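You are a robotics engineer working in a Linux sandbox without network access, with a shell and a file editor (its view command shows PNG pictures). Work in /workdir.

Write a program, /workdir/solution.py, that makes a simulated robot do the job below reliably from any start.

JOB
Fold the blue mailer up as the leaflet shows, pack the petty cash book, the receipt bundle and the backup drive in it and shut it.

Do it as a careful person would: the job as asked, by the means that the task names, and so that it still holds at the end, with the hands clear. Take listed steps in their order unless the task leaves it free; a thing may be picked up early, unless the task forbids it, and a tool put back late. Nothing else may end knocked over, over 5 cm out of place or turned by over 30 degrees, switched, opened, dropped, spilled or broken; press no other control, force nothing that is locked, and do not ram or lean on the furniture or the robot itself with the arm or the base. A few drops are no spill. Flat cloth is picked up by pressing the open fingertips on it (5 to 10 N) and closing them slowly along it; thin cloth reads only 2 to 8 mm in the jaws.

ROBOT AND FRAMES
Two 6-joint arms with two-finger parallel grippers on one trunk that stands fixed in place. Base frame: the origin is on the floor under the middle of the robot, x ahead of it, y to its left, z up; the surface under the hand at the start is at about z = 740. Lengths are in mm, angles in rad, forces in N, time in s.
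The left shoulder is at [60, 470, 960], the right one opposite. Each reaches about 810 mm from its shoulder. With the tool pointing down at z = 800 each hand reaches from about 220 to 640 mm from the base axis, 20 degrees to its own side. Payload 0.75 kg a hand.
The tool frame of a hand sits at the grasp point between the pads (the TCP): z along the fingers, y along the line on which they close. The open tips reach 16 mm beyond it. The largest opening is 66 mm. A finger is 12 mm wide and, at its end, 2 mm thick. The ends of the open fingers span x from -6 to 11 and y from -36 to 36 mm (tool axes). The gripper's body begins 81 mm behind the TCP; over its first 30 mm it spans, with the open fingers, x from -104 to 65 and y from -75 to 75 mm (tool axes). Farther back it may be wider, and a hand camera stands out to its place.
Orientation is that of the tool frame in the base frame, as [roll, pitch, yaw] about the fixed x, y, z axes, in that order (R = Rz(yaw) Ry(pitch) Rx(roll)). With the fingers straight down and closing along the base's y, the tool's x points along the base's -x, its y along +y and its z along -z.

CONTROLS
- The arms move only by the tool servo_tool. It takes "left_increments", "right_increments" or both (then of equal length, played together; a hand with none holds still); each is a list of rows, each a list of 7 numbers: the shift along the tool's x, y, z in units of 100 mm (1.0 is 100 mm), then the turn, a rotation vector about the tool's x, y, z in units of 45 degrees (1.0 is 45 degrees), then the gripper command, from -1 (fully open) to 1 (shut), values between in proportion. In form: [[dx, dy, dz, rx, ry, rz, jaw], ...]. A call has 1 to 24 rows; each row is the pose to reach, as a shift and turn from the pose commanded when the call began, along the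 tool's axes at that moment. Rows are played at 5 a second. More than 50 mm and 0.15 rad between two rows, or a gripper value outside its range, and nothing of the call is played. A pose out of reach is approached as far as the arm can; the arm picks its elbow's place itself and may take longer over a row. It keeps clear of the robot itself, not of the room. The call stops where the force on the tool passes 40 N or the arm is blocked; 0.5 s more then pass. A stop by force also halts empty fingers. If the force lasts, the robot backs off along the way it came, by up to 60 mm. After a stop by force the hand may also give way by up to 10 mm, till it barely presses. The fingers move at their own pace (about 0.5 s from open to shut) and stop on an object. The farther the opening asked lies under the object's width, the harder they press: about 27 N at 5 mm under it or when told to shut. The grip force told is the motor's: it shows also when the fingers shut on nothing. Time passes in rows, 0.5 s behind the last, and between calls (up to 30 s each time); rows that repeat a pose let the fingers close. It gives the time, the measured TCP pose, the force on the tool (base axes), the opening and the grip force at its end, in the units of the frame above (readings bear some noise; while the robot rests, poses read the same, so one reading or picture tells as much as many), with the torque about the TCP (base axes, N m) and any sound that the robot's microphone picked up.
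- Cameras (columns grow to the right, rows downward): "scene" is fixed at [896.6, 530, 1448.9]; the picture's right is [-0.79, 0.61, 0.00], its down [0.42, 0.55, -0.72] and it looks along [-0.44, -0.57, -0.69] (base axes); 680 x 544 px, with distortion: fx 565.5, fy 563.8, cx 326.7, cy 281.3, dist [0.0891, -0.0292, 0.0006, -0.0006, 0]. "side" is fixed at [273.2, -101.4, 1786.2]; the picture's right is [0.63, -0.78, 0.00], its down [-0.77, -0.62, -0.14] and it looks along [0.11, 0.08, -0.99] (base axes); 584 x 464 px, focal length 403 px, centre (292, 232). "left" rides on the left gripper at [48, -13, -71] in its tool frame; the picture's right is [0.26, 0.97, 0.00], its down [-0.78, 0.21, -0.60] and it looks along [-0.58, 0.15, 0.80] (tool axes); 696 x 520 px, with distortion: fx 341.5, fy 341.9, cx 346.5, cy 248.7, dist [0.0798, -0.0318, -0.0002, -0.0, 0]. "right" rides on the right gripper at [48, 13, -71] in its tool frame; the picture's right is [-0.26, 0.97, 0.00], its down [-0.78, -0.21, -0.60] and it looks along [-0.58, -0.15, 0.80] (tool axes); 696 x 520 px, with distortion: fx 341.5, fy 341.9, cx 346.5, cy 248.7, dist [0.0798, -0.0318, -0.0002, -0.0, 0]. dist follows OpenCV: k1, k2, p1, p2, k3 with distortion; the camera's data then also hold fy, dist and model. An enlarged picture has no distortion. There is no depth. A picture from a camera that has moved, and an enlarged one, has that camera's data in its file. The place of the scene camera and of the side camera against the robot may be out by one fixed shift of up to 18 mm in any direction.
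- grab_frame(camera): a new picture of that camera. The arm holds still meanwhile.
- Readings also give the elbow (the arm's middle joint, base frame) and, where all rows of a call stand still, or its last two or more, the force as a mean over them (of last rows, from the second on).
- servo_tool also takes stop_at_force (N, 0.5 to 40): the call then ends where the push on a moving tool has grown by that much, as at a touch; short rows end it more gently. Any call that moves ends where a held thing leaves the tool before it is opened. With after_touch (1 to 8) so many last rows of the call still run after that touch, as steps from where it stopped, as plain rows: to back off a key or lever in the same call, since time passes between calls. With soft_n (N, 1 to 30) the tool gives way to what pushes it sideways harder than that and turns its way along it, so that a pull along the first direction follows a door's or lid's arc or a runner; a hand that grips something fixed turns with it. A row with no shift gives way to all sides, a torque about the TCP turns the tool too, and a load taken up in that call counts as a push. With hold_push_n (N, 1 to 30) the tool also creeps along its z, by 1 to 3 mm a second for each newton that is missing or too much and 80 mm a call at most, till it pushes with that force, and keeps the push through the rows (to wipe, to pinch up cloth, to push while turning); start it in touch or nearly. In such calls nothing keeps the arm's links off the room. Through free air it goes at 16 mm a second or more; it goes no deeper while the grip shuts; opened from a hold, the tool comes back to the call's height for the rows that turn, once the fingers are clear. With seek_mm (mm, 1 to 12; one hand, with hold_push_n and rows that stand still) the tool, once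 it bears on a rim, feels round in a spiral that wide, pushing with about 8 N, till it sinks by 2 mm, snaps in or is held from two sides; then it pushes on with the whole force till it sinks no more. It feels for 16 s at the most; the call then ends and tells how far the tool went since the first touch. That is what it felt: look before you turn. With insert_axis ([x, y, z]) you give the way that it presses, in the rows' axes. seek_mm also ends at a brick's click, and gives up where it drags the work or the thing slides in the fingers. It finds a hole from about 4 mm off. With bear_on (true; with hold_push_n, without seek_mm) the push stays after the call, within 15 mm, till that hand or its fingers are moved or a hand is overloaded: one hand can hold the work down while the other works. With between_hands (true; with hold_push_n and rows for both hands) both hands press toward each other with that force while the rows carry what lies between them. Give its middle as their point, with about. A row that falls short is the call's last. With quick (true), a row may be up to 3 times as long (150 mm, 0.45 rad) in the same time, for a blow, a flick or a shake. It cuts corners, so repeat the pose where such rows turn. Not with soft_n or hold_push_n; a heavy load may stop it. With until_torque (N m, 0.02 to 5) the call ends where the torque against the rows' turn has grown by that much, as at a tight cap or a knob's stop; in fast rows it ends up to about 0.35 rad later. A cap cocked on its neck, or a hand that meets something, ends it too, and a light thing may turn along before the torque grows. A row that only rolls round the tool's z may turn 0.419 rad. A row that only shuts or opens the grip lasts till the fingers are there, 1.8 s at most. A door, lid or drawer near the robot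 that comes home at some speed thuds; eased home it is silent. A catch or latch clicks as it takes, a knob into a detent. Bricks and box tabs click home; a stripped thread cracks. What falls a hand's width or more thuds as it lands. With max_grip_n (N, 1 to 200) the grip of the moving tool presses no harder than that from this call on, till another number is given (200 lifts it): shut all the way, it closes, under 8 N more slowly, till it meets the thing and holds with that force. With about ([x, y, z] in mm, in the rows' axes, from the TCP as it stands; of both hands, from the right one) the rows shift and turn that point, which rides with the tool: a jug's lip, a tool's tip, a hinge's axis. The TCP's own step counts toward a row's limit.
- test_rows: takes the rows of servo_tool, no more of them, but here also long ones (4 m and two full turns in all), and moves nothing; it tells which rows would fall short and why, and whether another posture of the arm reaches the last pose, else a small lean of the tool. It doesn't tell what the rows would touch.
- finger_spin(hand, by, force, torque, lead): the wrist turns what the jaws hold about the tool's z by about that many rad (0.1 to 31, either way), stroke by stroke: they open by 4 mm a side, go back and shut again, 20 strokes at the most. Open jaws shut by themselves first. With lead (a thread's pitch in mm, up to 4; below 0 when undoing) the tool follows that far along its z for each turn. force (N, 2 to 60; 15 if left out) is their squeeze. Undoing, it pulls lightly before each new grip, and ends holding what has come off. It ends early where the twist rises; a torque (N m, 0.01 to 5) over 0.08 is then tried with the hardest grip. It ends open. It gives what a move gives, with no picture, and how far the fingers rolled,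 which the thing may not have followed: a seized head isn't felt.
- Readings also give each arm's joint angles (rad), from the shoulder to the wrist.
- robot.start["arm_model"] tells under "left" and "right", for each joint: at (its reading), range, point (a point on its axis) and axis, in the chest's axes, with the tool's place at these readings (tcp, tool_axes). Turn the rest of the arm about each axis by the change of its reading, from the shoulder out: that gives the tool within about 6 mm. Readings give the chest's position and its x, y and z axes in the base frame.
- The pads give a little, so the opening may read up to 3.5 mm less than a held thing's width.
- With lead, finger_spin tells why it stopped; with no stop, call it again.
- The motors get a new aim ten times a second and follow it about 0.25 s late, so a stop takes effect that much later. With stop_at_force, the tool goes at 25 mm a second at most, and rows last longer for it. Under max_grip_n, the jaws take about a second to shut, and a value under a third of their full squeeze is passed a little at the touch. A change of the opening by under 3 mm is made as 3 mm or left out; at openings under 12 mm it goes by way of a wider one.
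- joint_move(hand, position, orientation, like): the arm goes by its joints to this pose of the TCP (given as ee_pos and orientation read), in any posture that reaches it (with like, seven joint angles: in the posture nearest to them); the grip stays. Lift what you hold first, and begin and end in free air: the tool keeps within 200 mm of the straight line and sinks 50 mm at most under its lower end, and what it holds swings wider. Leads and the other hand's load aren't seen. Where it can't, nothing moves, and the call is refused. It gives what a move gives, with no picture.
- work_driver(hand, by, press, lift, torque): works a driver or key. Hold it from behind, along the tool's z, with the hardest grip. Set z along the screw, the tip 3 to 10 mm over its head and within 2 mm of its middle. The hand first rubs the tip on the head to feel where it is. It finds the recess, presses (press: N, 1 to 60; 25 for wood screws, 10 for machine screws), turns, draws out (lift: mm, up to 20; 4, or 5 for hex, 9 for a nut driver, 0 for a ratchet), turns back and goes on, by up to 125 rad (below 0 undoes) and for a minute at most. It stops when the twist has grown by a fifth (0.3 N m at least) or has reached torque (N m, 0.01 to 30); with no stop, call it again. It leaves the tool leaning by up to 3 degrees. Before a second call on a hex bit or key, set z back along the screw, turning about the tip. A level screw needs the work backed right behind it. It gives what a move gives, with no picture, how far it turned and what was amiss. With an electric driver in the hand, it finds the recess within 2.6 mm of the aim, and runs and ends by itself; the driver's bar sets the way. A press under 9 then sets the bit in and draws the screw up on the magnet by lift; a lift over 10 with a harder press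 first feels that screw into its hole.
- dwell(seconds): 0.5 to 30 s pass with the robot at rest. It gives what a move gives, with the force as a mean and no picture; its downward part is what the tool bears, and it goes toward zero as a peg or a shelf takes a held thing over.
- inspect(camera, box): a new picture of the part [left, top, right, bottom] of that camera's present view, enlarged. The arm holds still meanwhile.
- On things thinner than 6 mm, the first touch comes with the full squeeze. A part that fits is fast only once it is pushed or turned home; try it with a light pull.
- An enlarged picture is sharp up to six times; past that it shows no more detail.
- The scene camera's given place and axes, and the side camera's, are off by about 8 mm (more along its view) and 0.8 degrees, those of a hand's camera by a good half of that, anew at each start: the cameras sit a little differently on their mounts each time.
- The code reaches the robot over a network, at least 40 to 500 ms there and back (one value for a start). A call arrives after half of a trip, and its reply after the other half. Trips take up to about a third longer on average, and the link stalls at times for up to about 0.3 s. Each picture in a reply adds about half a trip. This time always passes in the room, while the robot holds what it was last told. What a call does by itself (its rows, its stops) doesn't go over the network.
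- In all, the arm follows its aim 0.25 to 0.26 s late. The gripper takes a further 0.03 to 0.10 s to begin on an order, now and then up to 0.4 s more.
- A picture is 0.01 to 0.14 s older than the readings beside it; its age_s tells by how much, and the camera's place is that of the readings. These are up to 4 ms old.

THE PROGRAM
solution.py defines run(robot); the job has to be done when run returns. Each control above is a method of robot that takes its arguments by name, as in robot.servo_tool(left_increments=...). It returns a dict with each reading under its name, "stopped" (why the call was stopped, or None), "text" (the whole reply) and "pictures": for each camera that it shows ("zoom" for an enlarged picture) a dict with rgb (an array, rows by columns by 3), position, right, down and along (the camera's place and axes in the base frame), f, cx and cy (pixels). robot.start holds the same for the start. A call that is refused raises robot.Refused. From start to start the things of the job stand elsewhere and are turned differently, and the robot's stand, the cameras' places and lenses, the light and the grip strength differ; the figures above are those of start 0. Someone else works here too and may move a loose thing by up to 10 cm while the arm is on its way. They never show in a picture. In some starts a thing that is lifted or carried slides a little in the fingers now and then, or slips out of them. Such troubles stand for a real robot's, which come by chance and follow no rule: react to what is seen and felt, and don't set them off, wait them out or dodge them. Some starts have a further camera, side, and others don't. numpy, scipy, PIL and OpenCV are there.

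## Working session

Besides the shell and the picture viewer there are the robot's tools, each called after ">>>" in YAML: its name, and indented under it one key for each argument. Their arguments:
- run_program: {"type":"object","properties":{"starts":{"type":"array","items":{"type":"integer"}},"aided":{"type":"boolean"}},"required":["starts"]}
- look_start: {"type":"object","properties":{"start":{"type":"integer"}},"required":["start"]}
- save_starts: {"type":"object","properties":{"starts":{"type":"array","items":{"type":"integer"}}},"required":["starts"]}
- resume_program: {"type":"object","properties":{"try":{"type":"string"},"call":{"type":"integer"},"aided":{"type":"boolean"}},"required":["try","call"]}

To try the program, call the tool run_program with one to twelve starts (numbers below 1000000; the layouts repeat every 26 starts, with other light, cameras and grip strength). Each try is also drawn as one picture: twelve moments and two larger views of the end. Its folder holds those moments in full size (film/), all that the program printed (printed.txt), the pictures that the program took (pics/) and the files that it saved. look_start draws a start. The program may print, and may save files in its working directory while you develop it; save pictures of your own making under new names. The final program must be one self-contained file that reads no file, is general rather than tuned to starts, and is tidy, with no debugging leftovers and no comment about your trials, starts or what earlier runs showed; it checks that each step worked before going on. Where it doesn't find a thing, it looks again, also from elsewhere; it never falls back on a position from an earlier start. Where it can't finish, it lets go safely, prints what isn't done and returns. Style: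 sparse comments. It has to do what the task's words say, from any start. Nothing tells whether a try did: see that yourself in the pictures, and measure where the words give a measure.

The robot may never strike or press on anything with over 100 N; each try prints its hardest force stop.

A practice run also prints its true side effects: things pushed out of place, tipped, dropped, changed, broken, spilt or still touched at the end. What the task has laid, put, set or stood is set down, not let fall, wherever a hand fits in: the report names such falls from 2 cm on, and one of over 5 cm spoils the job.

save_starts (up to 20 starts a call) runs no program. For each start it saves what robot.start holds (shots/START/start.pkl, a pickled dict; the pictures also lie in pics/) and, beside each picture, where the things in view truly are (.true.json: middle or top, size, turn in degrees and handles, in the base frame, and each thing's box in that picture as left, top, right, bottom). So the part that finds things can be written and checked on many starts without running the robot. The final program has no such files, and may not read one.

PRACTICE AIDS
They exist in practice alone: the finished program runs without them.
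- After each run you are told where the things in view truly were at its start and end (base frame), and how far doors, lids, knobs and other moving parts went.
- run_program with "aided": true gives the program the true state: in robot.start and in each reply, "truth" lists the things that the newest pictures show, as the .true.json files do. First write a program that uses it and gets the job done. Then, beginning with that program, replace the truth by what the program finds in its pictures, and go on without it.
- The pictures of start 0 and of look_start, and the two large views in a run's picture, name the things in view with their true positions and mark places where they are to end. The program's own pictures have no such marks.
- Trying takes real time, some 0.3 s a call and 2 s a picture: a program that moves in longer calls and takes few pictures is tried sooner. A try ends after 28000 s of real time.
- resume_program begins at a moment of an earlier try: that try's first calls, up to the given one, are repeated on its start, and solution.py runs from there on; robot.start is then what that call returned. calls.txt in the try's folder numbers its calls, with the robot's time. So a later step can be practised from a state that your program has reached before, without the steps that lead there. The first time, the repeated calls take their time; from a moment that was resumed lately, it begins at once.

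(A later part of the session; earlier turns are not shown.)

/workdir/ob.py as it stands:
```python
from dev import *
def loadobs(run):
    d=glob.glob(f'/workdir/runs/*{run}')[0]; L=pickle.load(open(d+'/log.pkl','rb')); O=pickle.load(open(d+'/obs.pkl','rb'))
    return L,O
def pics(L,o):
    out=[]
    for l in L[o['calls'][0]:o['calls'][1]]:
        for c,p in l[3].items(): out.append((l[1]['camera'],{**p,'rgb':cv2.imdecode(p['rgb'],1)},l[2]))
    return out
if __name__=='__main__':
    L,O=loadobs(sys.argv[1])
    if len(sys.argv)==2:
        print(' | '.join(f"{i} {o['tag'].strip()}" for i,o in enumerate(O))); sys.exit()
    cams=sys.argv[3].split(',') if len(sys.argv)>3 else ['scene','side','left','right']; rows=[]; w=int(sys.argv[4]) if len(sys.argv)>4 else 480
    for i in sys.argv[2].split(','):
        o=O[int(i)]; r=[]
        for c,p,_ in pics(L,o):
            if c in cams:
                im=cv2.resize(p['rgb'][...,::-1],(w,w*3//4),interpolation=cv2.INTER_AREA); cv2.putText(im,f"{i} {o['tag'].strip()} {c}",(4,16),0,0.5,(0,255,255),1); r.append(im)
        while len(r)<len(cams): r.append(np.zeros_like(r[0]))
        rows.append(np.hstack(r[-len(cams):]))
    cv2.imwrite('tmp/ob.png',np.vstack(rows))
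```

```bash
cd /workdir; cat src/e_rig.py; cat devjob.py; cat e21.py e23.py; cat mk.sh
```

```text
# ---------------------------------------------------------------- moving

OPEN, SHUT = -1.0, 1.0
STIFFNESS = vec(170, 330, 230, 65, 100, 10) * 1000


def slack(s, q):
    """How far each joint sags under its command, and how far friction holds it back (rad)."""
    reach = np.linalg.norm(apply(links(s, q)[-1], (0, 0, -130))[:2] - (60, 470 * s)) / 100 - 4
    return (np.radians([0, 1.2 + 0.32 * reach, 0.27, 0, 0.05, 0]),
            np.radians([0.15, 1.05 + 0.12 * reach, 0.4, 0.15, 0.22, 0.16]))


def jaw_for(width):
    return float(np.clip(1 - width / 33, -1, 1))


class Rig:
    """The two arms. Poses are true tool poses; joint offsets and friction are made up for on the way to the motors."""

    def __init__(self, robot):
        self.robot = robot
        self.now = robot.start
        self.error = {h: np.zeros(12) for h in HANDS}
        self.fixed = {c: View(p) for c, p in robot.start['pictures'].items() if c in ('scene', 'side')}
        self.jaw = {h: OPEN for h in HANDS}
        self.adrift = set(HANDS)  # hands whose commanded pose is known only roughly: at the start and after a stop
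        self.clicks = 0
        self.aim, self.goal, self.lean, self.bias, self.load = {}, {}, {}, {}, {}
        for h in HANDS:
            self.sync(h)

    def call(self, control, **arguments):
        try:
            self.now = getattr(self.robot, control)(**arguments)
        except self.robot.Refused as refusal:
            self.goal = {h: self.pose(h) for h in HANDS}
            raise Failed(f'the robot refused: {refusal}') from None
        self.clicks += ''.join(re.findall(r'heard:.*', self.now['text'])).count('click')

    def sync(self, h):
        self.aim[h], self.goal[h] = self.resting_aim(h), self.pose(h)
        self.lean[h], self.bias[h], self.load[h] = np.zeros(6), np.zeros(6), np.zeros(3)

    def resting_aim(self, h):
        """The commanded pose after a stop: the one under which the sagging arm stays where it is."""
        q = self.motors(h)
        return links(SIDE[h], q - slack(SIDE[h], q)[0])[-1]

    def command(self, h, q):
        sag, friction = slack(SIDE[h], q)
        q = q + self.lean[h] * friction - sag + self.bias[h] + self.load[h] @ jacobian(SIDE[h], q)[:3] / STIFFNESS
        return links(SIDE[h], q - np.radians(self.error[h][:6]))[-1]

    def jump(self, h, T):
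        """Goes by the joints; afterwards the commanded pose is known exactly."""
        q = self.solve(h, T, None)
        aim = self.command(h, q)
        self.call('joint_move', hand=h, position=aim[:3, 3].tolist(),
                  orientation=Rotation.from_matrix(aim[:3, :3]).as_euler('xyz').tolist(),
                  like=np.insert(q * joint_signs(SIDE[h]), 2, 0).tolist())
        if self.now['stopped']:
            self.halt(self.now['stopped'])
        self.aim[h], self.goal[h] = aim, T
        self.adrift.discard(h)

    def halt(self, why, hands=HANDS):
        self.adrift.update(hands)
        for h in hands:
            self.sync(h)
        raise Failed(why)

    def reading(self, h):
        return frame(Rotation.from_euler('xyz', self.now[h + '_orientation']).as_matrix(), self.now[h + '_ee_pos'])

    def motors(self, h, T=None):
        q = np.delete(self.now[h + '_joint angles'], 2) * joint_signs(SIDE[h])
        exact = solve_arm(SIDE[h], self.reading(h) if T is None else T, q)
        return exact if exact is not None and np.abs(exact - q).max() < 0.02 else q

    def joints(self, h):
        return self.motors(h) + np.radians(self.error[h][:6])

    def pose(self, h):
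        return links(SIDE[h], self.joints(h))[-1]

    def force(self, h):
        return np.array(self.now[h + '_force'], float)

    def width(self, h):
        return self.now[h + '_gripper_width']

    def send(self, paths, **options):
        """Plays motor poses, {hand: [(pose, jaw), ...]}; goes on where card has only slipped from between the pads."""
        slips = 0
        while any(paths.values()):
            rows = {}
            for h, path in paths.items():
                steps = [(inv(self.aim[h]) @ T, jaw) for T, jaw in path[:24]]
                rows[h + '_increments'] = [[*(D[:3, 3] / 100).tolist(), *(rotvec(D[:3, :3]) / (np.pi / 4)).tolist(), jaw]
                                           for D, jaw in steps]
            self.call('servo_tool', **rows, **options)
            for h, path in paths.items():
                self.aim[h], self.jaw[h] = path[:24][-1]
            stop = self.now['stopped']
            if not stop and 'out of reach' in self.now['text']:
                self.halt('a pose was out of reach', list(paths))
            if not stop:
                paths = {h: path[24:] for h, path in paths.items()}
                continue
            self.adrift, slips = set(HANDS), slips + 1
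            slipped = re.search(r'row (\d+).*held thing left', stop)
            if not slipped or slips > 8:
                self.halt(stop)
            rest = {h: path[int(slipped.group(1)):] or path[-1:] for h, path in paths.items()}
            count = max(map(len, rest.values()))
            rest = {h: rest.get(h) or [(self.aim[h], self.jaw[h])] * count for h in HANDS}
            self.aim = {h: self.resting_aim(h) for h in HANDS}
            paths = self.spread(rest)

    def plan(self, paths, step, by_joints=False):
        """Joint angles and jaw values, row by row, on the way through the given poses."""
        state = {h: (self.goal[h], self.jaw[h], solve_arm(SIDE[h], self.goal[h], self.joints(h))) for h in paths}
        rows = {h: [] for h in paths}
        for i in range(max(map(len, paths.values()))):
            ends, count = {}, 1
            for h, path in paths.items():
                point = path[min(i, len(path) - 1)]
                T, jaw = point if isinstance(point, tuple) else (point, state[h][1])
                ends[h] = (T, jaw, self.solve(h, T, None if by_joints else state[h][2]))
                D = inv(state[h][0]) @ T
                count = max(count, np.linalg.norm(apply(D, TIP) - TIP) / step,
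                            np.linalg.norm(rotvec(D[:3, :3])) / min(0.125, step / 120),
                            np.abs(ends[h][2] - state[h][2]).max() / 0.15 * by_joints)
            count = int(np.ceil(count))
            for h, (T, jaw, end) in ends.items():
                A, before, begin = state[h]
                q = begin
                for t in np.arange(1, count + 1) / count:
                    q = begin + t * (end - begin) if by_joints else self.solve(h, blend(A, T, t), q)
                    rows[h].append((q, float(before + t * (jaw - before))))
                state[h] = (T, jaw, q)
        return rows

    def reaches(self, h, T):
        q = solve_arm(SIDE[h], T)
        return q is not None and in_range(q - np.radians(self.error[h][:6]), 0.04)

    def solve(self, h, T, near):
        q = solve_arm(SIDE[h], T, near)
        if q is None or not in_range(q - np.radians(self.error[h][:6]), 0.015):
            raise Failed(f'the {h} arm cannot reach {np.round(T[:3, 3])}')
        return q

    def drive(self, rows, **options):
        """Plays planned rows, with each motor led by its friction in the way it is to turn."""
        paths = {}
        for h, path in rows.items():
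            at, paths[h] = solve_arm(SIDE[h], self.goal[h], self.joints(h)), []
            for q, jaw in path:
                self.lean[h] = np.clip(self.lean[h] + (q - at) / 0.002, -1, 1)
                self.bias[h] = self.bias[h] * np.exp(-np.abs(q - at).max() / 0.3)
                paths[h].append((self.command(h, q), jaw))
                at = q
            self.goal[h] = links(SIDE[h], at)[-1]
        self.send(self.spread(paths), **options)

    def spread(self, paths):
        """Puts rows in between wherever a step is longer than the robot takes."""
        out, before = {h: [] for h in paths}, dict(self.aim)
        for row in zip(*paths.values()):
            steps = [inv(before[h]) @ T for h, (T, _) in zip(paths, row)]
            n = 1 + int(max(max(np.linalg.norm(D[:3, 3]) / 49, np.linalg.norm(rotvec(D[:3, :3])) / 0.145) for D in steps))
            for h, (T, jaw) in zip(paths, row):
                out[h] += [(blend(before[h], T, (i + 1) / n), jaw) for i in range(n)]
                before[h] = T
        return out

    def move(self, paths, step=30.0, **options):
        """Straight pieces through poses, {hand: [pose or (pose, jaw), ...]}; the hands keep in step."""
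        self.drive(self.plan(paths, step), **options)

    def go(self, h, *path, **options):
        self.move({h: list(path)}, **options)

    def swing(self, paths):
        """Like move, but by the joints: for free air."""
        for h in self.adrift & set(paths):
            self.jump(h, self.goal[h])
        self.drive(self.plan(paths, 40.0, by_joints=True))

    def grip(self, h, jaw, force=200):
        self.send({h: [(self.aim[h], jaw)]}, max_grip_n=force)

    def wait(self, seconds):
        self.call('dwell', seconds=seconds)

    def tip(self, h):
        return apply(self.pose(h), TIP)

    def miss(self, h):
        return self.tip(h) - apply(self.goal[h], TIP)

    def settle(self, *hands, within=1.0, tries=4):
        """Creeps up on the goal joint by joint: a joint that fell short is asked for that much more."""
        for _ in range(tries):
            paths = {}
            for h in hands:
                if np.linalg.norm(self.miss(h)) > within:
                    s, q = SIDE[h], self.joints(h)
                    goal = solve_arm(s, self.goal[h], q)
                    lag = goal - q
                    far = np.abs(lag) * np.linalg.norm(jacobian(s, q)[:3], axis=0) > 0.4 * within
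                    self.bias[h] = np.clip(self.bias[h] + far * lag * np.where(lag * self.lean[h] > 0, 1, 0.5), -0.012, 0.012)
                    self.lean[h] = np.where(far, np.sign(lag), self.lean[h])
                    paths[h] = [(self.command(h, goal), self.jaw[h])]
            if not paths:
                break
            self.send(self.spread(paths))

    def press(self, loads, rows=3):
        """Changes, over some rows, the force that each hand is to bear on its work where it stands."""
        paths = {}
        for h, load in loads.items():
            q, paths[h] = solve_arm(SIDE[h], self.goal[h], self.joints(h)), []
            for self.load[h] in np.linspace(self.load[h], load, rows + 1)[1:]:
                paths[h].append((self.command(h, q), self.jaw[h]))
        self.send(self.spread(paths))

    def relax(self, *hands, lift=0.3):
        """Takes the load off hands that press down, too little for the joints' friction to let them rise."""
        paths = {}
        for h in hands:
            q = self.joints(h)
            rise = np.linalg.lstsq(jacobian(SIDE[h], q), vec(0, 0, 1, 0, 0, 0), rcond=1e-6)[0]
            self.goal[h], self.bias[h], self.load[h] = self.pose(h), np.zeros(6), np.zeros(3)
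            self.lean[h] = lift * np.clip(rise / 0.001, -1, 1)
            paths[h] = [(self.command(h, q), self.jaw[h])]
        self.send(self.spread(paths))

    def view(self, camera, picture):
        view = View(picture)
        if camera in HANDS:
            view.motors = self.motors(camera, view.pose @ inv(MOUNT[SIDE[camera]]))
            view.pose = camera_pose(SIDE[camera], view.motors, self.error[camera])
        else:
            view.pose = self.fixed[camera].pose
        hulls = []
        for h in HANDS:
            hulls += arm_hulls(SIDE[h], self.joints(h), self.width(h))[:2 if h == camera else None]
        hide(view, hulls, 6 if camera in HANDS else 2)
        return view

    def look(self, camera):
        return self.view(camera, self.robot.grab_frame(camera=camera)['pictures'][camera])

    def zoom(self, camera, points):
        """An enlarged picture of the points from a fixed camera."""
        whole = self.fixed[camera]
        px = whole.project(points)
        half = whole.size * min(np.max(np.ptp(px, axis=0) / whole.size), 1) / 2
        middle = np.clip((px.min(0) + px.max(0)) / 2, half, whole.size - half)
        box = np.r_[middle - half, middle + half].round().astype(int).tolist()
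        return self.view(camera, self.robot.inspect(camera=camera, box=box)['pictures']['zoom'])


import json, traceback, time
LOCALS=json.load(open('/workdir/locals.json'))
class DevJob(Job):
    gauge=np.zeros(3); helped=0; heard=0
    def fresh(s,since):
        return {k:t for k,t in s.rig.robot.truth.items() if t['n']>=since}
    def true_state(s,since):
        spy=s.rig.robot; tr=s.fresh(since); ang=dict(s.angles); ang.update({spy.NAMES[k]:t['now'] for k,t in tr.items() if 'now' in t})
        if 'blue mailer' not in spy.truth: return s.place,ang,[]
        b=spy.truth['blue mailer']; p0=vec(*b['centre'][:2],wrap(b['yaw']+90)); A,B=[np.zeros(2)],[p0[:2]]
        F=panel_frames(np.eye(4),ang)
        for k,t in tr.items():
            if k in spy.NAMES and PANELS[spy.NAMES[k]][0]=='floor': A.append(apply(F[spy.NAMES[k]],(*LOCALS[k+':pivot'],0))[:2]); B.append(t['pivot'][:2])
            elif k in spy.NAMES and abs(ang[spy.NAMES[k]])<3 and abs(ang[PANELS[spy.NAMES[k]][0]])<3 and k[-4:] in('wall',' top'): A.append(apply(F[spy.NAMES[k]],(*LOCALS[k+':centre'],0))[:2]); B.append(t['centre'][:2])
        A,B=np.array(A),np.array(B,float)
        x=least_squares(lambda x:np.r_[(A@turn(Z,x[2])[:2,:2].T+x[:2]-B).ravel(),x[2]-p0[2]],p0).x
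        return x,ang,[spy.NAMES[k] for k in tr if k in spy.NAMES]
    def say(s,tag,place,ang,hands=(),known=(),extra=''):
        rig=s.rig; spy=rig.robot; b=spy.truth.get('blue mailer',{})
        o=f"{rig.now['time']:.0f} {tag} [{place[0]:.0f} {place[1]:.0f} {place[2]:.1f}]"+(f" TILT{b['tilt']}" if b.get('tilt') else '')+' '
        last=s.__dict__.setdefault('said',dict.fromkeys(CREASES,0)); new={k:v for k,v in ang.items() if abs(v-last[k])>2.5 and k in known}
        o+=' '.join(f'{k}={v:.0f}' for k,v in new.items()); last.update(new)
        for h in hands: o+=f" |{h[0]} p{apply(inv(s.ground()),rig.tip(h)).round().astype(int)} m{rig.miss(h).round().astype(int)} F{rig.force(h).round().astype(int)} w{rig.width(h):.0f}"
        for l in spy.log[min(s.heard,len(spy.log)):]:
            for t in re.findall('heard:.*',l[2]['text']): o+=' ~'+t[:60]
            if l[2].get('stopped'): o+=' ^'+l[2]['stopped'][11:70]
        s.heard=len(spy.log); s.log(o+extra)
    def log(s,o):
        with open('trace.txt','a') as f: print(o,file=f)
    def snap(s,tag,kind,act):
        rig=s.rig; spy=rig.robot; n=len(spy.log); before=(s.place.copy(),dict(s.angles)); doubts=dict(s.doubts); out=err=None
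        try: out=act()
        except Failed as e: err=e
        place,ang,known=s.true_state(n+spy.base)
        spy.obs.append(dict(kind=kind,tag=tag,calls=(n,len(spy.log)),place=place,angles=dict(ang),known=known,gauge=s.gauge,believed=before,doubts=doubts,locked=set(s.locked),
            found=(s.place.copy(),dict(s.angles)),error=dict(rig.error),fixed={c:v.pose for c,v in rig.fixed.items()},goal=dict(rig.goal),truth=s.fresh(n+spy.base),items=dict(s.items)))
        return place,ang,known,out,err,sum(l[0] in('grab_frame','inspect') for l in spy.log[n:])
    def observe(s):
        place,ang,known,_,err,pics=s.snap('obs','observe',lambda:Job.observe(s)); x=f' #{len(s.rig.robot.obs)-1}'+(f' pics{pics}' if pics>4 else '')
        if known:
            e={k:s.angles[k]-ang[k] for k in known if k not in s.locked}
            for k in 'LR':
                if 'inner'+k in e and 'top'+k in e: e['inner'+k]+=e['top'+k]
                else: e.pop('inner'+k,0)
                e.pop('top'+k,0)
            d=s.place-place-s.gauge
            x+=''.join(f' e.{k}{v:+.0f}' for k,v in e.items() if abs(v)>(2.4 if k in('front','back','lid') else 4))
            if np.any(np.abs(d)>(2.5,2.5,0.8)): x+=f' e.place{d.round(1)}'
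            gross=[k for k,v in e.items() if abs(v)>12 and not(k[:4]in('wing','tuck') and ang['lid']>60)]
            if err or gross or np.any(np.abs(d)>(8,8,3)):
                x+=f' VISERR {err or ""}'; s.helped+=1; s.place=place+s.gauge; s.angles.update({k:ang[k] for k in known if k not in s.locked}); s.doubts={}; err=None
        else: place,ang,known=s.place,s.angles,CREASES
        s.say('obs',place,ang,(),known,x)
        if err: raise err
    def note(s,tag,*hands):
        place,ang,known,*_=s.snap(tag,'note',s.views); s.say('  '+tag,place,ang,hands,known,f' #{len(s.rig.robot.obs)-1}')
    def item_errors(s,names):
        tr=s.rig.robot.truth
        return ' '.join(f"{k[0]}{np.round(s.items[k]).astype(int) if k in s.items else None}"+(f"e{np.round([*(s.items[k][:2]-s.gauge[:2]-tr[k]['centre'][:2]),wrap(s.items[k][2]-tr[k]['yaw']-90,180)]).astype(int)} z{tr[k]['centre'][2]:.0f} t{tr[k]['tilt']}" if k in s.items and k in tr else '') for k in names)
    def locate(s,names):
        *_,missing,err,pics=s.snap('items','items',lambda:Job.locate(s,names))
        s.log(f"{s.rig.now['time']:.0f} items #{len(s.rig.robot.obs)-1} pics{pics} {s.item_errors(names)} {missing or ''}")
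        if err: raise err
        tr=s.rig.robot.truth
        for k in names:
            if k in tr and (k in missing or np.abs(s.items[k][:2]-tr[k]['centre'][:2]).max()>25) and tr[k]['centre'][2]<750:
                s.log('VISERR '+k); s.helped+=1; s.items[k]=vec(*tr[k]['centre'][:2],tr[k]['yaw']+90)+s.gauge; missing=[m for m in missing if m!=k]
        return missing
    def take(s,name,side):
        try: return Job.take(s,name,side)
        finally: s.log('    took '+s.item_errors([name]))
    def clear_table(s):
        rig=s.rig
        if s.noside: rig.fixed.pop('side',None)
        place,*_=s.snap('cal','note',s.views); s.gauge=s.place-place; s.log(f"{rig.now['time']:.0f} cal {s.place} gauge {s.gauge} cams {list(rig.fixed)} of {list(rig.robot.start['pictures'])}"); s.mark('cal')
        Job.clear_table(s)
    def see_to(s,what,done,action,settings):
        def act(x):
            s.log(f'> {what} {x}')
            try: action(x)
            except Failed as e:
                s.log(f"TROUBLE {what} {str(e)[:150]} {' '.join(f'{f.name}:{f.lineno}' for f in traceback.extract_tb(e.__traceback__)[1:4])}"); s.note('trouble',*HANDS); s.troubles=getattr(s,'troubles',0)+1
                if s.troubles>6: raise TimeoutError('too many troubles')
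                raise
            if s.rig.now['time']>s.limit: raise TimeoutError('too long')
        Job.see_to(s,what,done,act,settings)
    def mark(s,name):
        spy=s.rig.robot; n=len(spy.log)-1+spy.base
        d={k:v for k,v in s.rig.__dict__.items() if k not in('robot','now','fixed')}
        fx={c:{k:(a if k not in('rgb','blue','hidden','signs') else None) for k,a in v.__dict__.items()} for c,v in s.rig.fixed.items()}
        pickle.dump((n,d,fx,{k:v for k,v in s.__dict__.items() if k!='rig'},spy.truth),open(f'ck_{name}.pkl','wb')); s.log(f'MARK {name} call {n}')
    @classmethod
    def resume(cls,spy,path):
        n,d,fx,j,tr=pickle.load(open('/workdir/runs/'+path,'rb')); spy.base=n; spy.truth={**tr,**spy.truth}
        rig=Rig.__new__(Rig); rig.__dict__.update(d); rig.robot=spy; rig.now=spy.start if 'left_ee_pos' in spy.start else spy.dwell(seconds=0.5); rig.fixed={}
        for c,v in fx.items(): rig.fixed[c]=View.__new__(View); rig.fixed[c].__dict__.update(v)
        job=cls.__new__(cls); job.__dict__.update(j); job.heard=0; job.rig=rig; return job
    limit=1650; noside=False
    def play(s,first=0,last=9):
        for i,(name,step) in list(enumerate(s.steps()))[first:last+1]:
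            s.log(f'== {i} {name}')
            try: step()
            except Exception as e:
                tb=[f'{f.name}:{f.lineno}' for f in traceback.extract_tb(e.__traceback__)][1:]
                o=f"FAIL {name} t={s.rig.now['time']:.0f} {type(e).__name__} {str(e)[:200]} {' '.join(tb[-5:])}"; s.log(o); print(o)
                s.note('failed',*HANDS); s.back_off(); return
            s.mark(str(i))
        o=f"DONE t={s.rig.now['time']:.0f} helped {s.helped}"; s.log(o); print(o)
def experiment(robot):
    job=DevJob(robot); job.noside=int(robot.start['left_ee_pos'][0]*10)%3==0; job.play()
def experiment(robot):
    job=DevJob.resume(robot,'054_start60/ck_priedL.pkl'); job.limit=3000
    rig=job.rig; rig.sync('left'); rig.adrift.add('left'); rig.jaw['left']=OPEN; job.angles.update(outerL=43,topL=12,innerL=18); job.place=job.place; rig.clicks=0
    DZ=-6; s=1; h='left'
    global STAND_UP,BREAK_TOP
    way=np.array(STAND_UP+BREAK_TOP,float); way[5:9,1]+=DZ; STAND_UP=[tuple(w) for w in way[:6]]; BREAK_TOP=[tuple(w) for w in way[6:]]
    def tell(tag,*a):
        rig.now=r=rig.now; T=inv(job.ground())@rig.pose(h); w=rig.width(h); p=max([apply(T,TIP+Y*k*w/2) for k in (1,-1)],key=lambda x:x[2]); tr={t['name']:t for t in r.get('truth') or []}
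        print(tag,p[1:],[tr.get(f'blue mailer {h} {k}',{}).get('now') for k in ('outer wall','wall top','inner wall')],rig.force(h).round(),rig.force('right').round(),rig.clicks)
    job.note=tell
    job.roll_side(1); tell('rolled'); job.observe(); job.press_side(1); job.observe(); tell('end')
#!/bin/bash
cat src/[a-y]_*.py "$@" devtail.py > solution.py; python3 -m py_compile solution.py
```

```bash
cd /workdir; cat lg2.py; cat devtail.py; ls runs | tail -40; ls runs/064_start82; cat tmp/tk5.txt; cat cl.py; cat dry.py
```

```text
from cl import *
from ob import loadobs
import sys
L,O=loadobs(sys.argv[1]); a,b=map(int,sys.argv[2].split(','))
keys=sys.argv[3].split(',') if len(sys.argv)>3 else []
for n in range(a,b):
    nm,k,r=L[n][:3]
    if nm in('grab_frame','inspect'): continue
    tr={t['name']:t for t in r.get('truth') or []}; B=tr.get('blue mailer',{})
    print(n,nm[:5],{x[0]:len(v) for x,v in k.items() if 'increments' in x},f"{r['time']:.0f}",B.get('centre'),B.get('yaw'),B.get('tilt'),[tr.get('blue mailer '+x,{}).get('now') for x in keys],*[f"{h[0]}{np.round(r[h+'_ee_pos']).astype(int)}F{np.round(r[h+'_force']).astype(int)}" for h in HANDS],(r['stopped'] or '')[:40])


import pickle
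class Spy:
    def __init__(s,robot):
        s.r=robot; s.start=robot.start; s.Refused=robot.Refused; s.log=[]; s.truth={}; s.tag=''
        s.note('start',{},robot.start)
    def note(s,name,k,r):
        for t in r.get('truth') or []: s.truth[t['name'].replace('blue mailer ','')]={**t,'n':len(s.log)+s.base}
        d={a:b for a,b in r.items() if a!='pictures'}
        P={c:{a:(b if a!='rgb' else cv2.imencode('.jpg',np.ascontiguousarray(b),[cv2.IMWRITE_JPEG_QUALITY,98,cv2.IMWRITE_JPEG_SAMPLING_FACTOR,cv2.IMWRITE_JPEG_SAMPLING_FACTOR_444])[1]) for a,b in p.items()} for c,p in r.get('pictures',{}).items()}
        s.log.append((name,k,d,P,s.tag))
    def __getattr__(s,name):
        def f(**k):
            r=getattr(s.r,name)(**k); s.note(name,k,r); return r
        return f
    def mark(s,name,rig,**extra):
        """checkpoint for resume_program"""
        d={k:v for k,v in rig.__dict__.items() if k not in('robot','now')}
        n=len(s.log)-1+s.base
        pickle.dump((n,d,extra,s.truth),open(f'ck_{name}.pkl','wb')); print('MARK',name,'call',n)
    base=0
    NAMES={'front wall':'front','back wall':'back','lid':'lid','tuck flap':'tuck',**{f'{a} {b}':c+a[0].upper() for a in('left','right') for b,c in(('back ear','earB'),('front ear','earF'),('lid wing','wing'),('outer wall','outer'),('wall top','top'),('inner wall','inner'))}}
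    def angles(s):
        return {s.NAMES[t['name'][12:]]:t['now'] for t in s.log[-1][2].get('truth',[]) if 'now' in t}
    def tell(s,tag,rig=None,*hands):
        b=s.truth.get('blue mailer',{})
        o=f"{tag} box{b.get('centre')} {b.get('yaw',0)+90} t{b.get('tilt')} "+' '.join(f'{k}={v:.0f}' for k,v in sorted(s.angles().items()) if abs(v)>0.9)
        for h in hands: o+=f" |{h[0]} miss{rig.miss(h)} F{rig.force(h).round().astype(int)} w{rig.width(h):.0f}"
        print(o)
    def restore(s,path):
        n,d,extra,tr=pickle.load(open('/workdir/runs/'+path,'rb')); s.base=n; s.truth={**tr,**s.truth}
        rig=Rig.__new__(Rig); rig.__dict__.update(d); rig.robot=s; rig.now=s.start if 'left_ee_pos' in s.start else s.dwell(seconds=0.5)
        if 'lean' not in d: rig.lean={h:np.zeros(6) for h in HANDS}; rig.bias={h:np.zeros(6) for h in HANDS}
        if 'load' not in d: rig.load={h:np.zeros(3) for h in HANDS}
        return rig,extra
    def save(s): pickle.dump(s.log,open('log.pkl','wb')); pickle.dump(s.obs,open('obs.pkl','wb'))
    obs=[]
np.set_printoptions(suppress=True,linewidth=200,precision=1)
def run(robot):
    spy=Spy(robot)
    try: experiment(spy)
    except Exception:
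        import traceback; print(traceback.format_exc()[-900:])
    finally: spy.save()
053_start40
053_start41
053_start42
053_start44
053_start52
053_start60
053_start69
054_start19
054_start40
054_start44
054_start45
054_start55
054_start56
054_start60
054_start63
054_start64
054_start65
054_start67
054_start78
055_start60
056_start60
057_start60
058_start60
059_start60
060_start60
061_start60
062_start60
063_start60
064_start45
064_start56
064_start66
064_start68
064_start70
064_start71
064_start80
064_start81
064_start82
064_start86
064_start89
064_start91
calls.txt
ck_0.pkl
ck_1.pkl
ck_2.pkl
ck_3.pkl
ck_4.pkl
ck_5.pkl
ck_6.pkl
ck_7.pkl
ck_8.pkl
ck_9.pkl
ck_cal.pkl
ck_front.pkl
ck_frontstart.pkl
ck_pose2.pkl
ck_priedL.pkl
ck_priedR.pkl
ck_raisedL.pkl
ck_raisedR.pkl
ck_tuck.pkl
ck_wings0.pkl
film
film.png
log.pkl
obs.pkl
pics
printed.txt
solution.py
trace.txt
from dry import *
def plate3(o,st=5):
    g=np.stack(np.meshgrid(np.arange(o[:,0].min(),o[:,0].max(),st),np.arange(o[:,1].min(),o[:,1].max(),st)),-1).reshape(-1,2)
    g=g[inside(o,g)]; return np.vstack([np.c_[g,np.zeros(len(g))],rim_samples(o,3)[0]])
PL3={n:plate3(p[3]) for n,p in PANELS.items()}
def J(place=WORK_PLACE):
    j=Dry(Fake()); j.place=vec(*place); return j
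def clear(j,s,T,w,angles,lim=10,skip=()):
    """clearances of hand s at pose T to panels, table, beam, joints"""
    q=solve_arm(s,T); out={}
    if q is None: return {'reach':-99}
    m=np.degrees(np.minimum(q-Q_LOW,Q_HIGH-q))
    if m.min()<10: out[f'j{m.argmin()}']=round(m.min())
    if np.degrees(q[4])<14: out['sing']=round(np.degrees(q[4]))
    F=panel_frames(on_table(*j.place),angles)
    for nm,H in zip(NAMES,arm_hulls(s,q,w)):
        if nm in('upper','fore'): continue
        lo=H[H[:,2]<885]
        if len(lo) and lo[:,0].min()-195<lim: out[nm+'-BEAM']=round(lo[:,0].min()-195)
        if H[:,2].min()-TABLE<lim: out[nm+'-TABLE']=round(H[:,2].min()-TABLE)
        e=EQ(H)
        for p in PANELS:
            if p in skip: continue
            d=(apply(F[p],PL3[p])@e[:,:3].T+e[:,3]).max(1).min()-1.4
            if d<lim: out[f'{nm}-{p}']=round(d)
    return out
def hh(s,T,w,T2,w2,lim=18):
    A,B=arm_hulls(s,solve_arm(s,T),w),arm_hulls(-s,solve_arm(-s,T2),w2); out={}
    for na,a in zip(NAMES,A):
        for nb,b in zip(NAMES,B):
            if 'upper' not in(na,nb) and (d:=gap(a,b))<lim: out[f'HH{na}-{nb}']=round(d)
    return out
def fmt(d): return ' '.join(f'{k}={v}' for k,v in d.items())
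import os; os.environ['OPENBLAS_NUM_THREADS']='1'
from dev import *
from scipy.spatial import ConvexHull
import inspect as insp
NAMES=['fA','fB','rail','d405','bridge','cam','neck','upper','fore','fore2','wrist']
def plate2(o):
    g=np.stack(np.meshgrid(np.arange(o[:,0].min(),o[:,0].max(),12),np.arange(o[:,1].min(),o[:,1].max(),12)),-1).reshape(-1,2)
    g=g[inside(o,g)]; return np.vstack([np.c_[g,np.zeros(len(g))],rim_samples(o,5)[0]])
PL2={n:plate2(p[3]) for n,p in PANELS.items()}
EQ=lambda H: np.unique(ConvexHull(H).equations.round(5),axis=0)
def dense(H): return np.linspace(H[:,None],H[None],5).reshape(-1,3)
def gap(A,B):
    if np.linalg.norm(A.mean(0)-B.mean(0))>260: return 99
    f=lambda A,B:(dense(B)@(e:=EQ(A))[:,:3].T+e[:,3]).max(1).min()
    return min(f(A,B),f(B,A))
class Fake:
    def __init__(s):
        s.cmd={h:rest_pose(SIDE[h]) for h in HANDS}; s.w={h:66. for h in HANDS}; s.t=0; s.n=0; s.job=None; s.q={h:solve_arm(SIDE[h],s.cmd[h]) for h in HANDS}
        s.start={**s.reply(),'pictures':{}}; s.on=True
    def reply(s):
        r={'stopped':None,'text':'','time':s.t}
        for h in HANDS:
            T=s.cmd[h]; r.update({h+'_ee_pos':T[:3,3],h+'_orientation':Rotation.from_matrix(T[:3,:3]).as_euler('xyz'),h+'_joint angles':np.insert(s.q[h]*joint_signs(SIDE[h]),2,0),h+'_force':[0,0,0],h+'_gripper_width':max(s.w[h],1.8)})
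        return r
    def dwell(s,seconds): s.t+=seconds+0.6; s.n+=1; return s.reply()
    def joint_move(s,hand,position,orientation,like):
        s.cmd[hand]=frame(Rotation.from_euler('xyz',orientation).as_matrix(),position); s.q[hand]=solve_arm(SIDE[hand],s.cmd[hand]); s.t+=2.5; return s.reply()
    def servo_tool(s,**k):
        T0=dict(s.cmd); hs=[h for h in HANDS if h+'_increments' in k]; n=len(k[hs[0]+'_increments']); s.t+=0.75+0.2*n; s.n+=1; worst={}
        def rec(key,d,lim):
            if d<lim: worst[key]=min(worst.get(key,99),round(d))
        j=s.job
        if s.on and j.place is not None:
            F=panel_frames(on_table(*j.place),j.angles); P=[(m,apply(F[m],PL2[m])) for m in PANELS]; allP=np.vstack([p for m,p in P]); lab=sum([[m]*len(p) for m,p in P],[])
        for i in range(n):
            for h in hs:
                r=np.array(k[h+'_increments'][i]); s.cmd[h]=T0[h]@frame(rot(r[3:6]*np.pi/4),r[:3]*100); s.w[h]=33*(1-r[6]); s.q[h]=solve_arm(SIDE[h],s.cmd[h],s.q[h])
            if not s.on or (n-1-i)%2: continue
            HH={h:arm_hulls(SIDE[h],s.q[h],s.w[h]) for h in HANDS}
            for h in hs:
                q=s.q[h]; m=np.degrees(np.minimum(q-Q_LOW,Q_HIGH-q)); rec(f'{h[0]}.j{m.argmin()}',m.min(),9); rec(h[0]+'.sing',np.degrees(q[4]),14)
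                for nm,H in zip(NAMES,HH[h]):
                    if nm=='upper': continue
                    lo=H[H[:,2]<885]
                    if len(lo): rec(f'{h[0]}.{nm}-BEAM',lo[:,0].min()-195,3)
                    if nm not in('fA','fB'): rec(f'{h[0]}.{nm}-TABLE',H[:,2].min()-TABLE,14)
                    if j.place is not None and nm!='fore':
                        e=EQ(H); d=(allP@e[:,:3].T+e[:,3]).max(1); a=d.argmin()
                        if nm in('fA','fB'):
                            if 'swing' in [f.function for f in insp.stack(0)[:6]]: rec(f'{h[0]}.f-{lab[a]}',d[a]-1.4,8)
                        else: rec(f'{h[0]}.{nm}-{lab[a]}',d[a]-1.4,8)
            if np.linalg.norm(s.cmd['left'][:3,3]-s.cmd['right'][:3,3])<330:
                for na,A in zip(NAMES,HH['left']):
                    for nb,B in zip(NAMES,HH['right']):
                        if 'upper' not in(na,nb): rec(f'HH {na}-{nb}',gap(A,B),18)
        if worst:
            st=[f'{f.function}:{f.lineno}' for f in insp.stack(0) if f.filename.endswith(('h_job.py','g_cal.py'))]
            print(f'{s.t:.0f}',' '.join(st[:2]),' '.join(f'{k}={v}' for k,v in worst.items()))
        return s.reply()
import builtins
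import dev
dev.slack=lambda s,q:(np.zeros(6),np.zeros(6))
dev.STIFFNESS=STIFFNESS*1e6
class Dry(Job):
    force=None
    def observe(s):
        for k in s.doubts:
            if k=='wingL' and s.angles[k]==6: s.angles[k]=11
            if k=='outerL' or k=='outerR': s.rig.clicks=2
            if k[:4]=='earB' and s.angles[k]>80: s.angles['back']=80
        s.doubts={}
        if s.force: s.stand_by(*[k for k in (1,-1) if k not in s.holding],vantage=s.force)
    def drag(s,paths,force,step):
        loc=insp.stack(0)[1].frame.f_locals; Job.drag(s,paths,force,step)
        for n in loc.get('names',[]): s.items[n]=vec(*loc['spots'][n][1],s.items[n][2])
    def locate(s,names):
        for n in range(3): s.look_out(HANDS,n)
        return []
    def carries(s,h): return True
    def note(s,*a): pass
    def mark(s,*a): pass
Fake.Refused=ZeroDivisionError
if __name__=='__main__':
    n=int(sys.argv[1]); o={}
    for f in glob.glob(f'shots/{n}/pics/*.true.json'):
        for t in json.load(open(f))['things']: o[t['name']]=t
    f=Fake(); j=f.job=Dry(f); b=o['blue mailer']; j.place=vec(*b['centre'][:2],b['yaw']+90)
    j.items={k:vec(*o[k]['centre'][:2],o[k]['yaw']+90) for k in THINGS}
    dev.calibrate=lambda rig:j.place; dev.find_item=lambda name,*a:(1,j.items[name]); j.rig.look=lambda c:None
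    want=[int(a) for a in sys.argv[2].split(',')] if len(sys.argv)>2 else range(10); force=sys.argv[3] if len(sys.argv)>3 else None
    for i,(name,step) in enumerate(j.steps()):
        f.on=i in want
        if f.on: print('==',i,name,round(f.t),f.n)
        if i==1: j.observe=lambda:(Dry.observe(j),setattr(j,'force',force))
        step()
        if i==max(want): break
    print('time',f.t,f.n)
```

```bash
cd /workdir; cat src/a_core.py src/b_box.py src/z_run.py
```

```text
"""Folds a roll-end mailer with two arms, packs three things into it and shuts it."""
import re
from contextlib import suppress
from functools import cached_property

import cv2
import numpy as np
from scipy.optimize import least_squares
from scipy.spatial.transform import Rotation

HANDS = ('left', 'right')
SIDE = {'left': 1, 'right': -1}
HAND = {1: 'left', -1: 'right'}
X, Y, Z = np.eye(3)


class Failed(Exception):
    pass


def vec(*a):
    return np.array(a, float)


def unit(v):
    return np.asarray(v, float) / np.linalg.norm(v)


def cosd(a):
    return np.cos(np.radians(a))


def sind(a):
    return np.sin(np.radians(a))


def wrap(a, period=360.0):
    return (a + period / 2) % period - period / 2


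def rot(w):
    return cv2.Rodrigues(np.asarray(w, float))[0]


def turn(axis, degrees):
    return rot(np.asarray(axis, float) * np.radians(degrees))


def rotvec(R):
    return Rotation.from_matrix(R).as_rotvec()


def frame(R=None, p=(0, 0, 0)):
    T = np.eye(4)
    if R is not None:
        T[:3, :3] = R
    T[:3, 3] = p
    return T


def inv(T):
    return frame(T[:3, :3].T, -T[:3, :3].T @ T[:3, 3])


def apply(T, P):
    return np.asarray(P, float) @ T[:3, :3].T + T[:3, 3]


def shift(T, d):
    return frame(None, d) @ T


def nudge(x):
    """Small rigid motion from a shift in mm and a rotation vector in degrees."""
    return frame(rot(np.radians(x[3:6])), x[:3])


def blend(A, B, t):
    return frame(A[:3, :3] @ rot(t * rotvec(A[:3, :3].T @ B[:3, :3])), A[:3, 3] + t * (B[:3, 3] - A[:3, 3]))


# ---------------------------------------------------------------- arm kinematics

UPPER, FORE, WRIST = np.hypot(59.55, 300), 300.0, 199.8
BEND = np.arctan2(59.55, 300)
FLANGE = np.array([[0, 0, 1.0], [0, 1, 0], [-1, 0, 0]])
Q_LOW = vec(-3.054, -1.815, 0.035, -3.054, -1.832, -3.054)
Q_HIGH = vec(3.054, 1.221, 3.106, 3.054, 2.199, 3.054)


def joint_signs(s):
    return vec(-s, 1, 1, -s, 1, -s)


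def links(s, q):
    """Frames of the six joints and of the tool, for joint angles in right-handed signs."""
    T = frame(rot(Z * q[0]), (60, 470 * s, 960))
    out = [T]
    for axis, angle, shift in ((Y, q[1], (0, 0, 0)), (Y, q[2] - np.pi / 2, (59.55, 0, 300)), (X, q[3], (200, 0, 0)),
                               (Y, q[4], (100, 0, 0)), (X, q[5], (0, 0, 0))):
        T = T @ frame(rot(axis * angle), shift)
        out.append(T)
    return out + [T @ frame(FLANGE, (WRIST, 0, 0))]


def solve_arm(s, T, near=None):
    """Joint angles for a tool pose (nearest to `near`), or None where the arm is too short."""
    w = T[:3, 3] - WRIST * T[:3, 2] - vec(60, 470 * s, 960)
    r, d = np.hypot(w[0], w[1]), np.linalg.norm(w)
    if d > UPPER + FORE - 1 or d < 80:
        return None
    shoulder = np.pi / 2 - np.arctan2(w[2], r) - np.arccos((UPPER ** 2 + d * d - FORE ** 2) / (2 * UPPER * d)) - BEND
    elbow = np.pi - np.arccos((UPPER ** 2 + FORE ** 2 - d * d) / (2 * UPPER * FORE)) + BEND
    waist = np.arctan2(w[1], w[0])
    M = (rot(Z * waist) @ rot(Y * (shoulder + elbow - np.pi / 2))).T @ T[:3, :3] @ FLANGE.T
    options = []
    for k in (1, -1):
        options.append(vec(waist, shoulder, elbow, np.arctan2(k * M[1, 0], -k * M[2, 0]),
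                           k * np.arccos(np.clip(M[0, 0], -1, 1)), np.arctan2(k * M[0, 1], k * M[0, 2])))
    if near is None:
        return options[0]
    for q in options:
        q[3::2] = near[3::2] + wrap(q[3::2] - near[3::2], 2 * np.pi)
    return min(options, key=lambda q: np.abs(q - near).sum())


def in_range(q, margin=0.03):
    return q is not None and bool(np.all(q > Q_LOW + margin) and np.all(q < Q_HIGH - margin))


def attitude(heading, tilt, spin):
    """Tool axes: turned by `spin` about the vertical, then the fingers swung by `tilt` from down toward `heading`."""
    return turn(vec(sind(heading), -cosd(heading), 0), tilt) @ turn(Z, spin) @ np.diag([-1.0, 1, -1])


def jacobian(s, q, point=None):
    """How the tool moves (mm at `point`, rad) with each joint."""
    F = links(s, q)
    point = F[-1][:3, 3] if point is None else point
    axes = [T[:3, k] for T, k in zip(F, (2, 1, 1, 0, 1, 0))]
    return np.array([np.r_[np.cross(a, point - T[:3, 3]), a] for a, T in zip(axes, F)]).T


# ---------------------------------------------------------------- the mailer

TABLE, CARD = 740.0, 2.8
HALF_U, HALF_V, HEIGHT, LID = 66.5, 108.3, 68.8, 130.2


def arc(centre, radius, a0, a1, n=5):
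    return [(centre[0] + radius * cosd(a), centre[1] + radius * sind(a)) for a in np.linspace(a0, a1, n)]


def mirrored(half):
    return half + [(u, -v) for u, v in half[::-1] if v]


def build_panels():
    """name: (parent, point on the crease, crease axis, outline) on the flat blank; u runs to the lid, v to the left."""
    panels = {
        'floor': (None, None, None, mirrored([(66.5, 108.3), (-66.5, 108.3)])),
        'front': ('floor', (-66.5, 0), Y, mirrored([(-66.5, 105.3), (-135.2, 105.3)] + arc((-135.2, 0), 10.5, 90, 0))),
        'back': ('floor', (66.5, 0), -Y, mirrored([(135.3, 105.3), (66.5, 105.3)])),
        'lid': ('back', (135.3, 0), -Y, mirrored([(265.5, 97.3), (135.3, 97.3)])),
        'tuck': ('lid', (265.5, 0), -Y, mirrored(arc((307.5, 73), 19.5, 0, 90) + [(265.5, 92.5)])),
    }
    ear = [(133.5, 105.3), (130.8, 143), (118, 167.5), (73, 167.5), (70, 164.5), (70, 105.3)]
    wing = [(258.5, 97.3), (236, 157.5), (192.5, 157.5), (177.3, 148.5), (163.7, 138.8), (150.5, 126.5), (141.3, 112.5),
            (138, 97.3)]
    for s, k in ((1, 'L'), (-1, 'R')):
        for name, parent, crease, outline in (
                ('earB', 'back', 105, ear), ('earF', 'front', 105, [(-u, v) for u, v in ear]), ('wing', 'lid', 97, wing),
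                ('outer', 'floor', 108.3, [(67.7, 108.3), (67.7, 177.5), (-67.7, 177.5), (-67.7, 108.3)]),
                ('top', 'outer' + k, 177.3, [(63.6, 177.5), (63.6, 184.2), (-63.6, 184.2), (-63.6, 177.5)]),
                ('inner', 'top' + k, 184.2, [(63.6, 184.2), (60.7, 251.5), (-60.7, 251.5), (-63.6, 184.2)])):
            panels[name + k] = (parent, (0, s * crease), s * X, [(u, s * v) for u, v in outline])
    for name, (parent, point, axis, outline) in panels.items():
        outline = np.array(outline, float)
        if cv2.contourArea(outline.astype(np.float32), True) < 0:
            outline = outline[::-1]
        panels[name] = (parent, None if point is None else vec(*point, 0), axis, outline)
    return panels


PANELS = build_panels()
CREASES = [name for name in PANELS if name != 'floor']


def panel_frames(pose, angles):
    """Where each panel's flat coordinates lie in the base frame; z = 0 is the middle of the card."""
    out = {'floor': pose}
    for name in CREASES:
        parent, point, axis, _ = PANELS[name]
        R = turn(axis, angles.get(name, 0.0))
        out[name] = out[parent] @ frame(R, point - R @ point)
    return out


def on_table(x, y, yaw):
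    return frame(turn(Z, yaw), (x, y, TABLE + CARD / 2))


def inside(outline, P):
    a, b = outline, np.roll(outline, -1, 0)
    u, v = P[:, :1], P[:, 1:2]
    spans = (a[:, 1] > v) != (b[:, 1] > v)
    cross = a[:, 0] + (v - a[:, 1]) * (b[:, 0] - a[:, 0]) / np.where(b[:, 1] == a[:, 1], 1, b[:, 1] - a[:, 1])
    return (spans & (u < cross)).sum(1) % 2 == 1


def rim_samples(outline, step):
    """Points along an outline, with their outward normals."""
    points, normals = [], []
    for a, b in zip(outline, np.roll(outline, -1, 0)):
        length = np.linalg.norm(b - a)
        n = max(1, int(round(length / step)))
        points += [a + (b - a) * (i + 0.5) / n for i in range(n)]
        normals += [vec(b[1] - a[1], a[0] - b[0]) / length] * n
    return np.pad(points, ((0, 0), (0, 1))), np.pad(normals, ((0, 0), (0, 1)))


def on_blank(P):
    return np.any([inside(p[3], P) for p in PANELS.values()], 0)


def blank_rim():
    points, normals = map(np.vstack, zip(*[rim_samples(p[3], 5) for p in PANELS.values()]))
    free = ~on_blank(points + 2 * normals) & ~on_blank(points + 5 * normals)
    return points[free], normals[free]


RIM, RIM_NORMALS = blank_rim()


def run(robot):
    job = Job(robot)
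    steps = job.steps()
    for n, (_, step) in enumerate(steps):
        try:
            step()
        except Failed as trouble:
            job.back_off()
            print(f'Stopped: {trouble}. Not done: ' + ', '.join(what for what, _ in steps[n:]) + '.')
            return
    print('The mailer is folded, packed and shut.')
```

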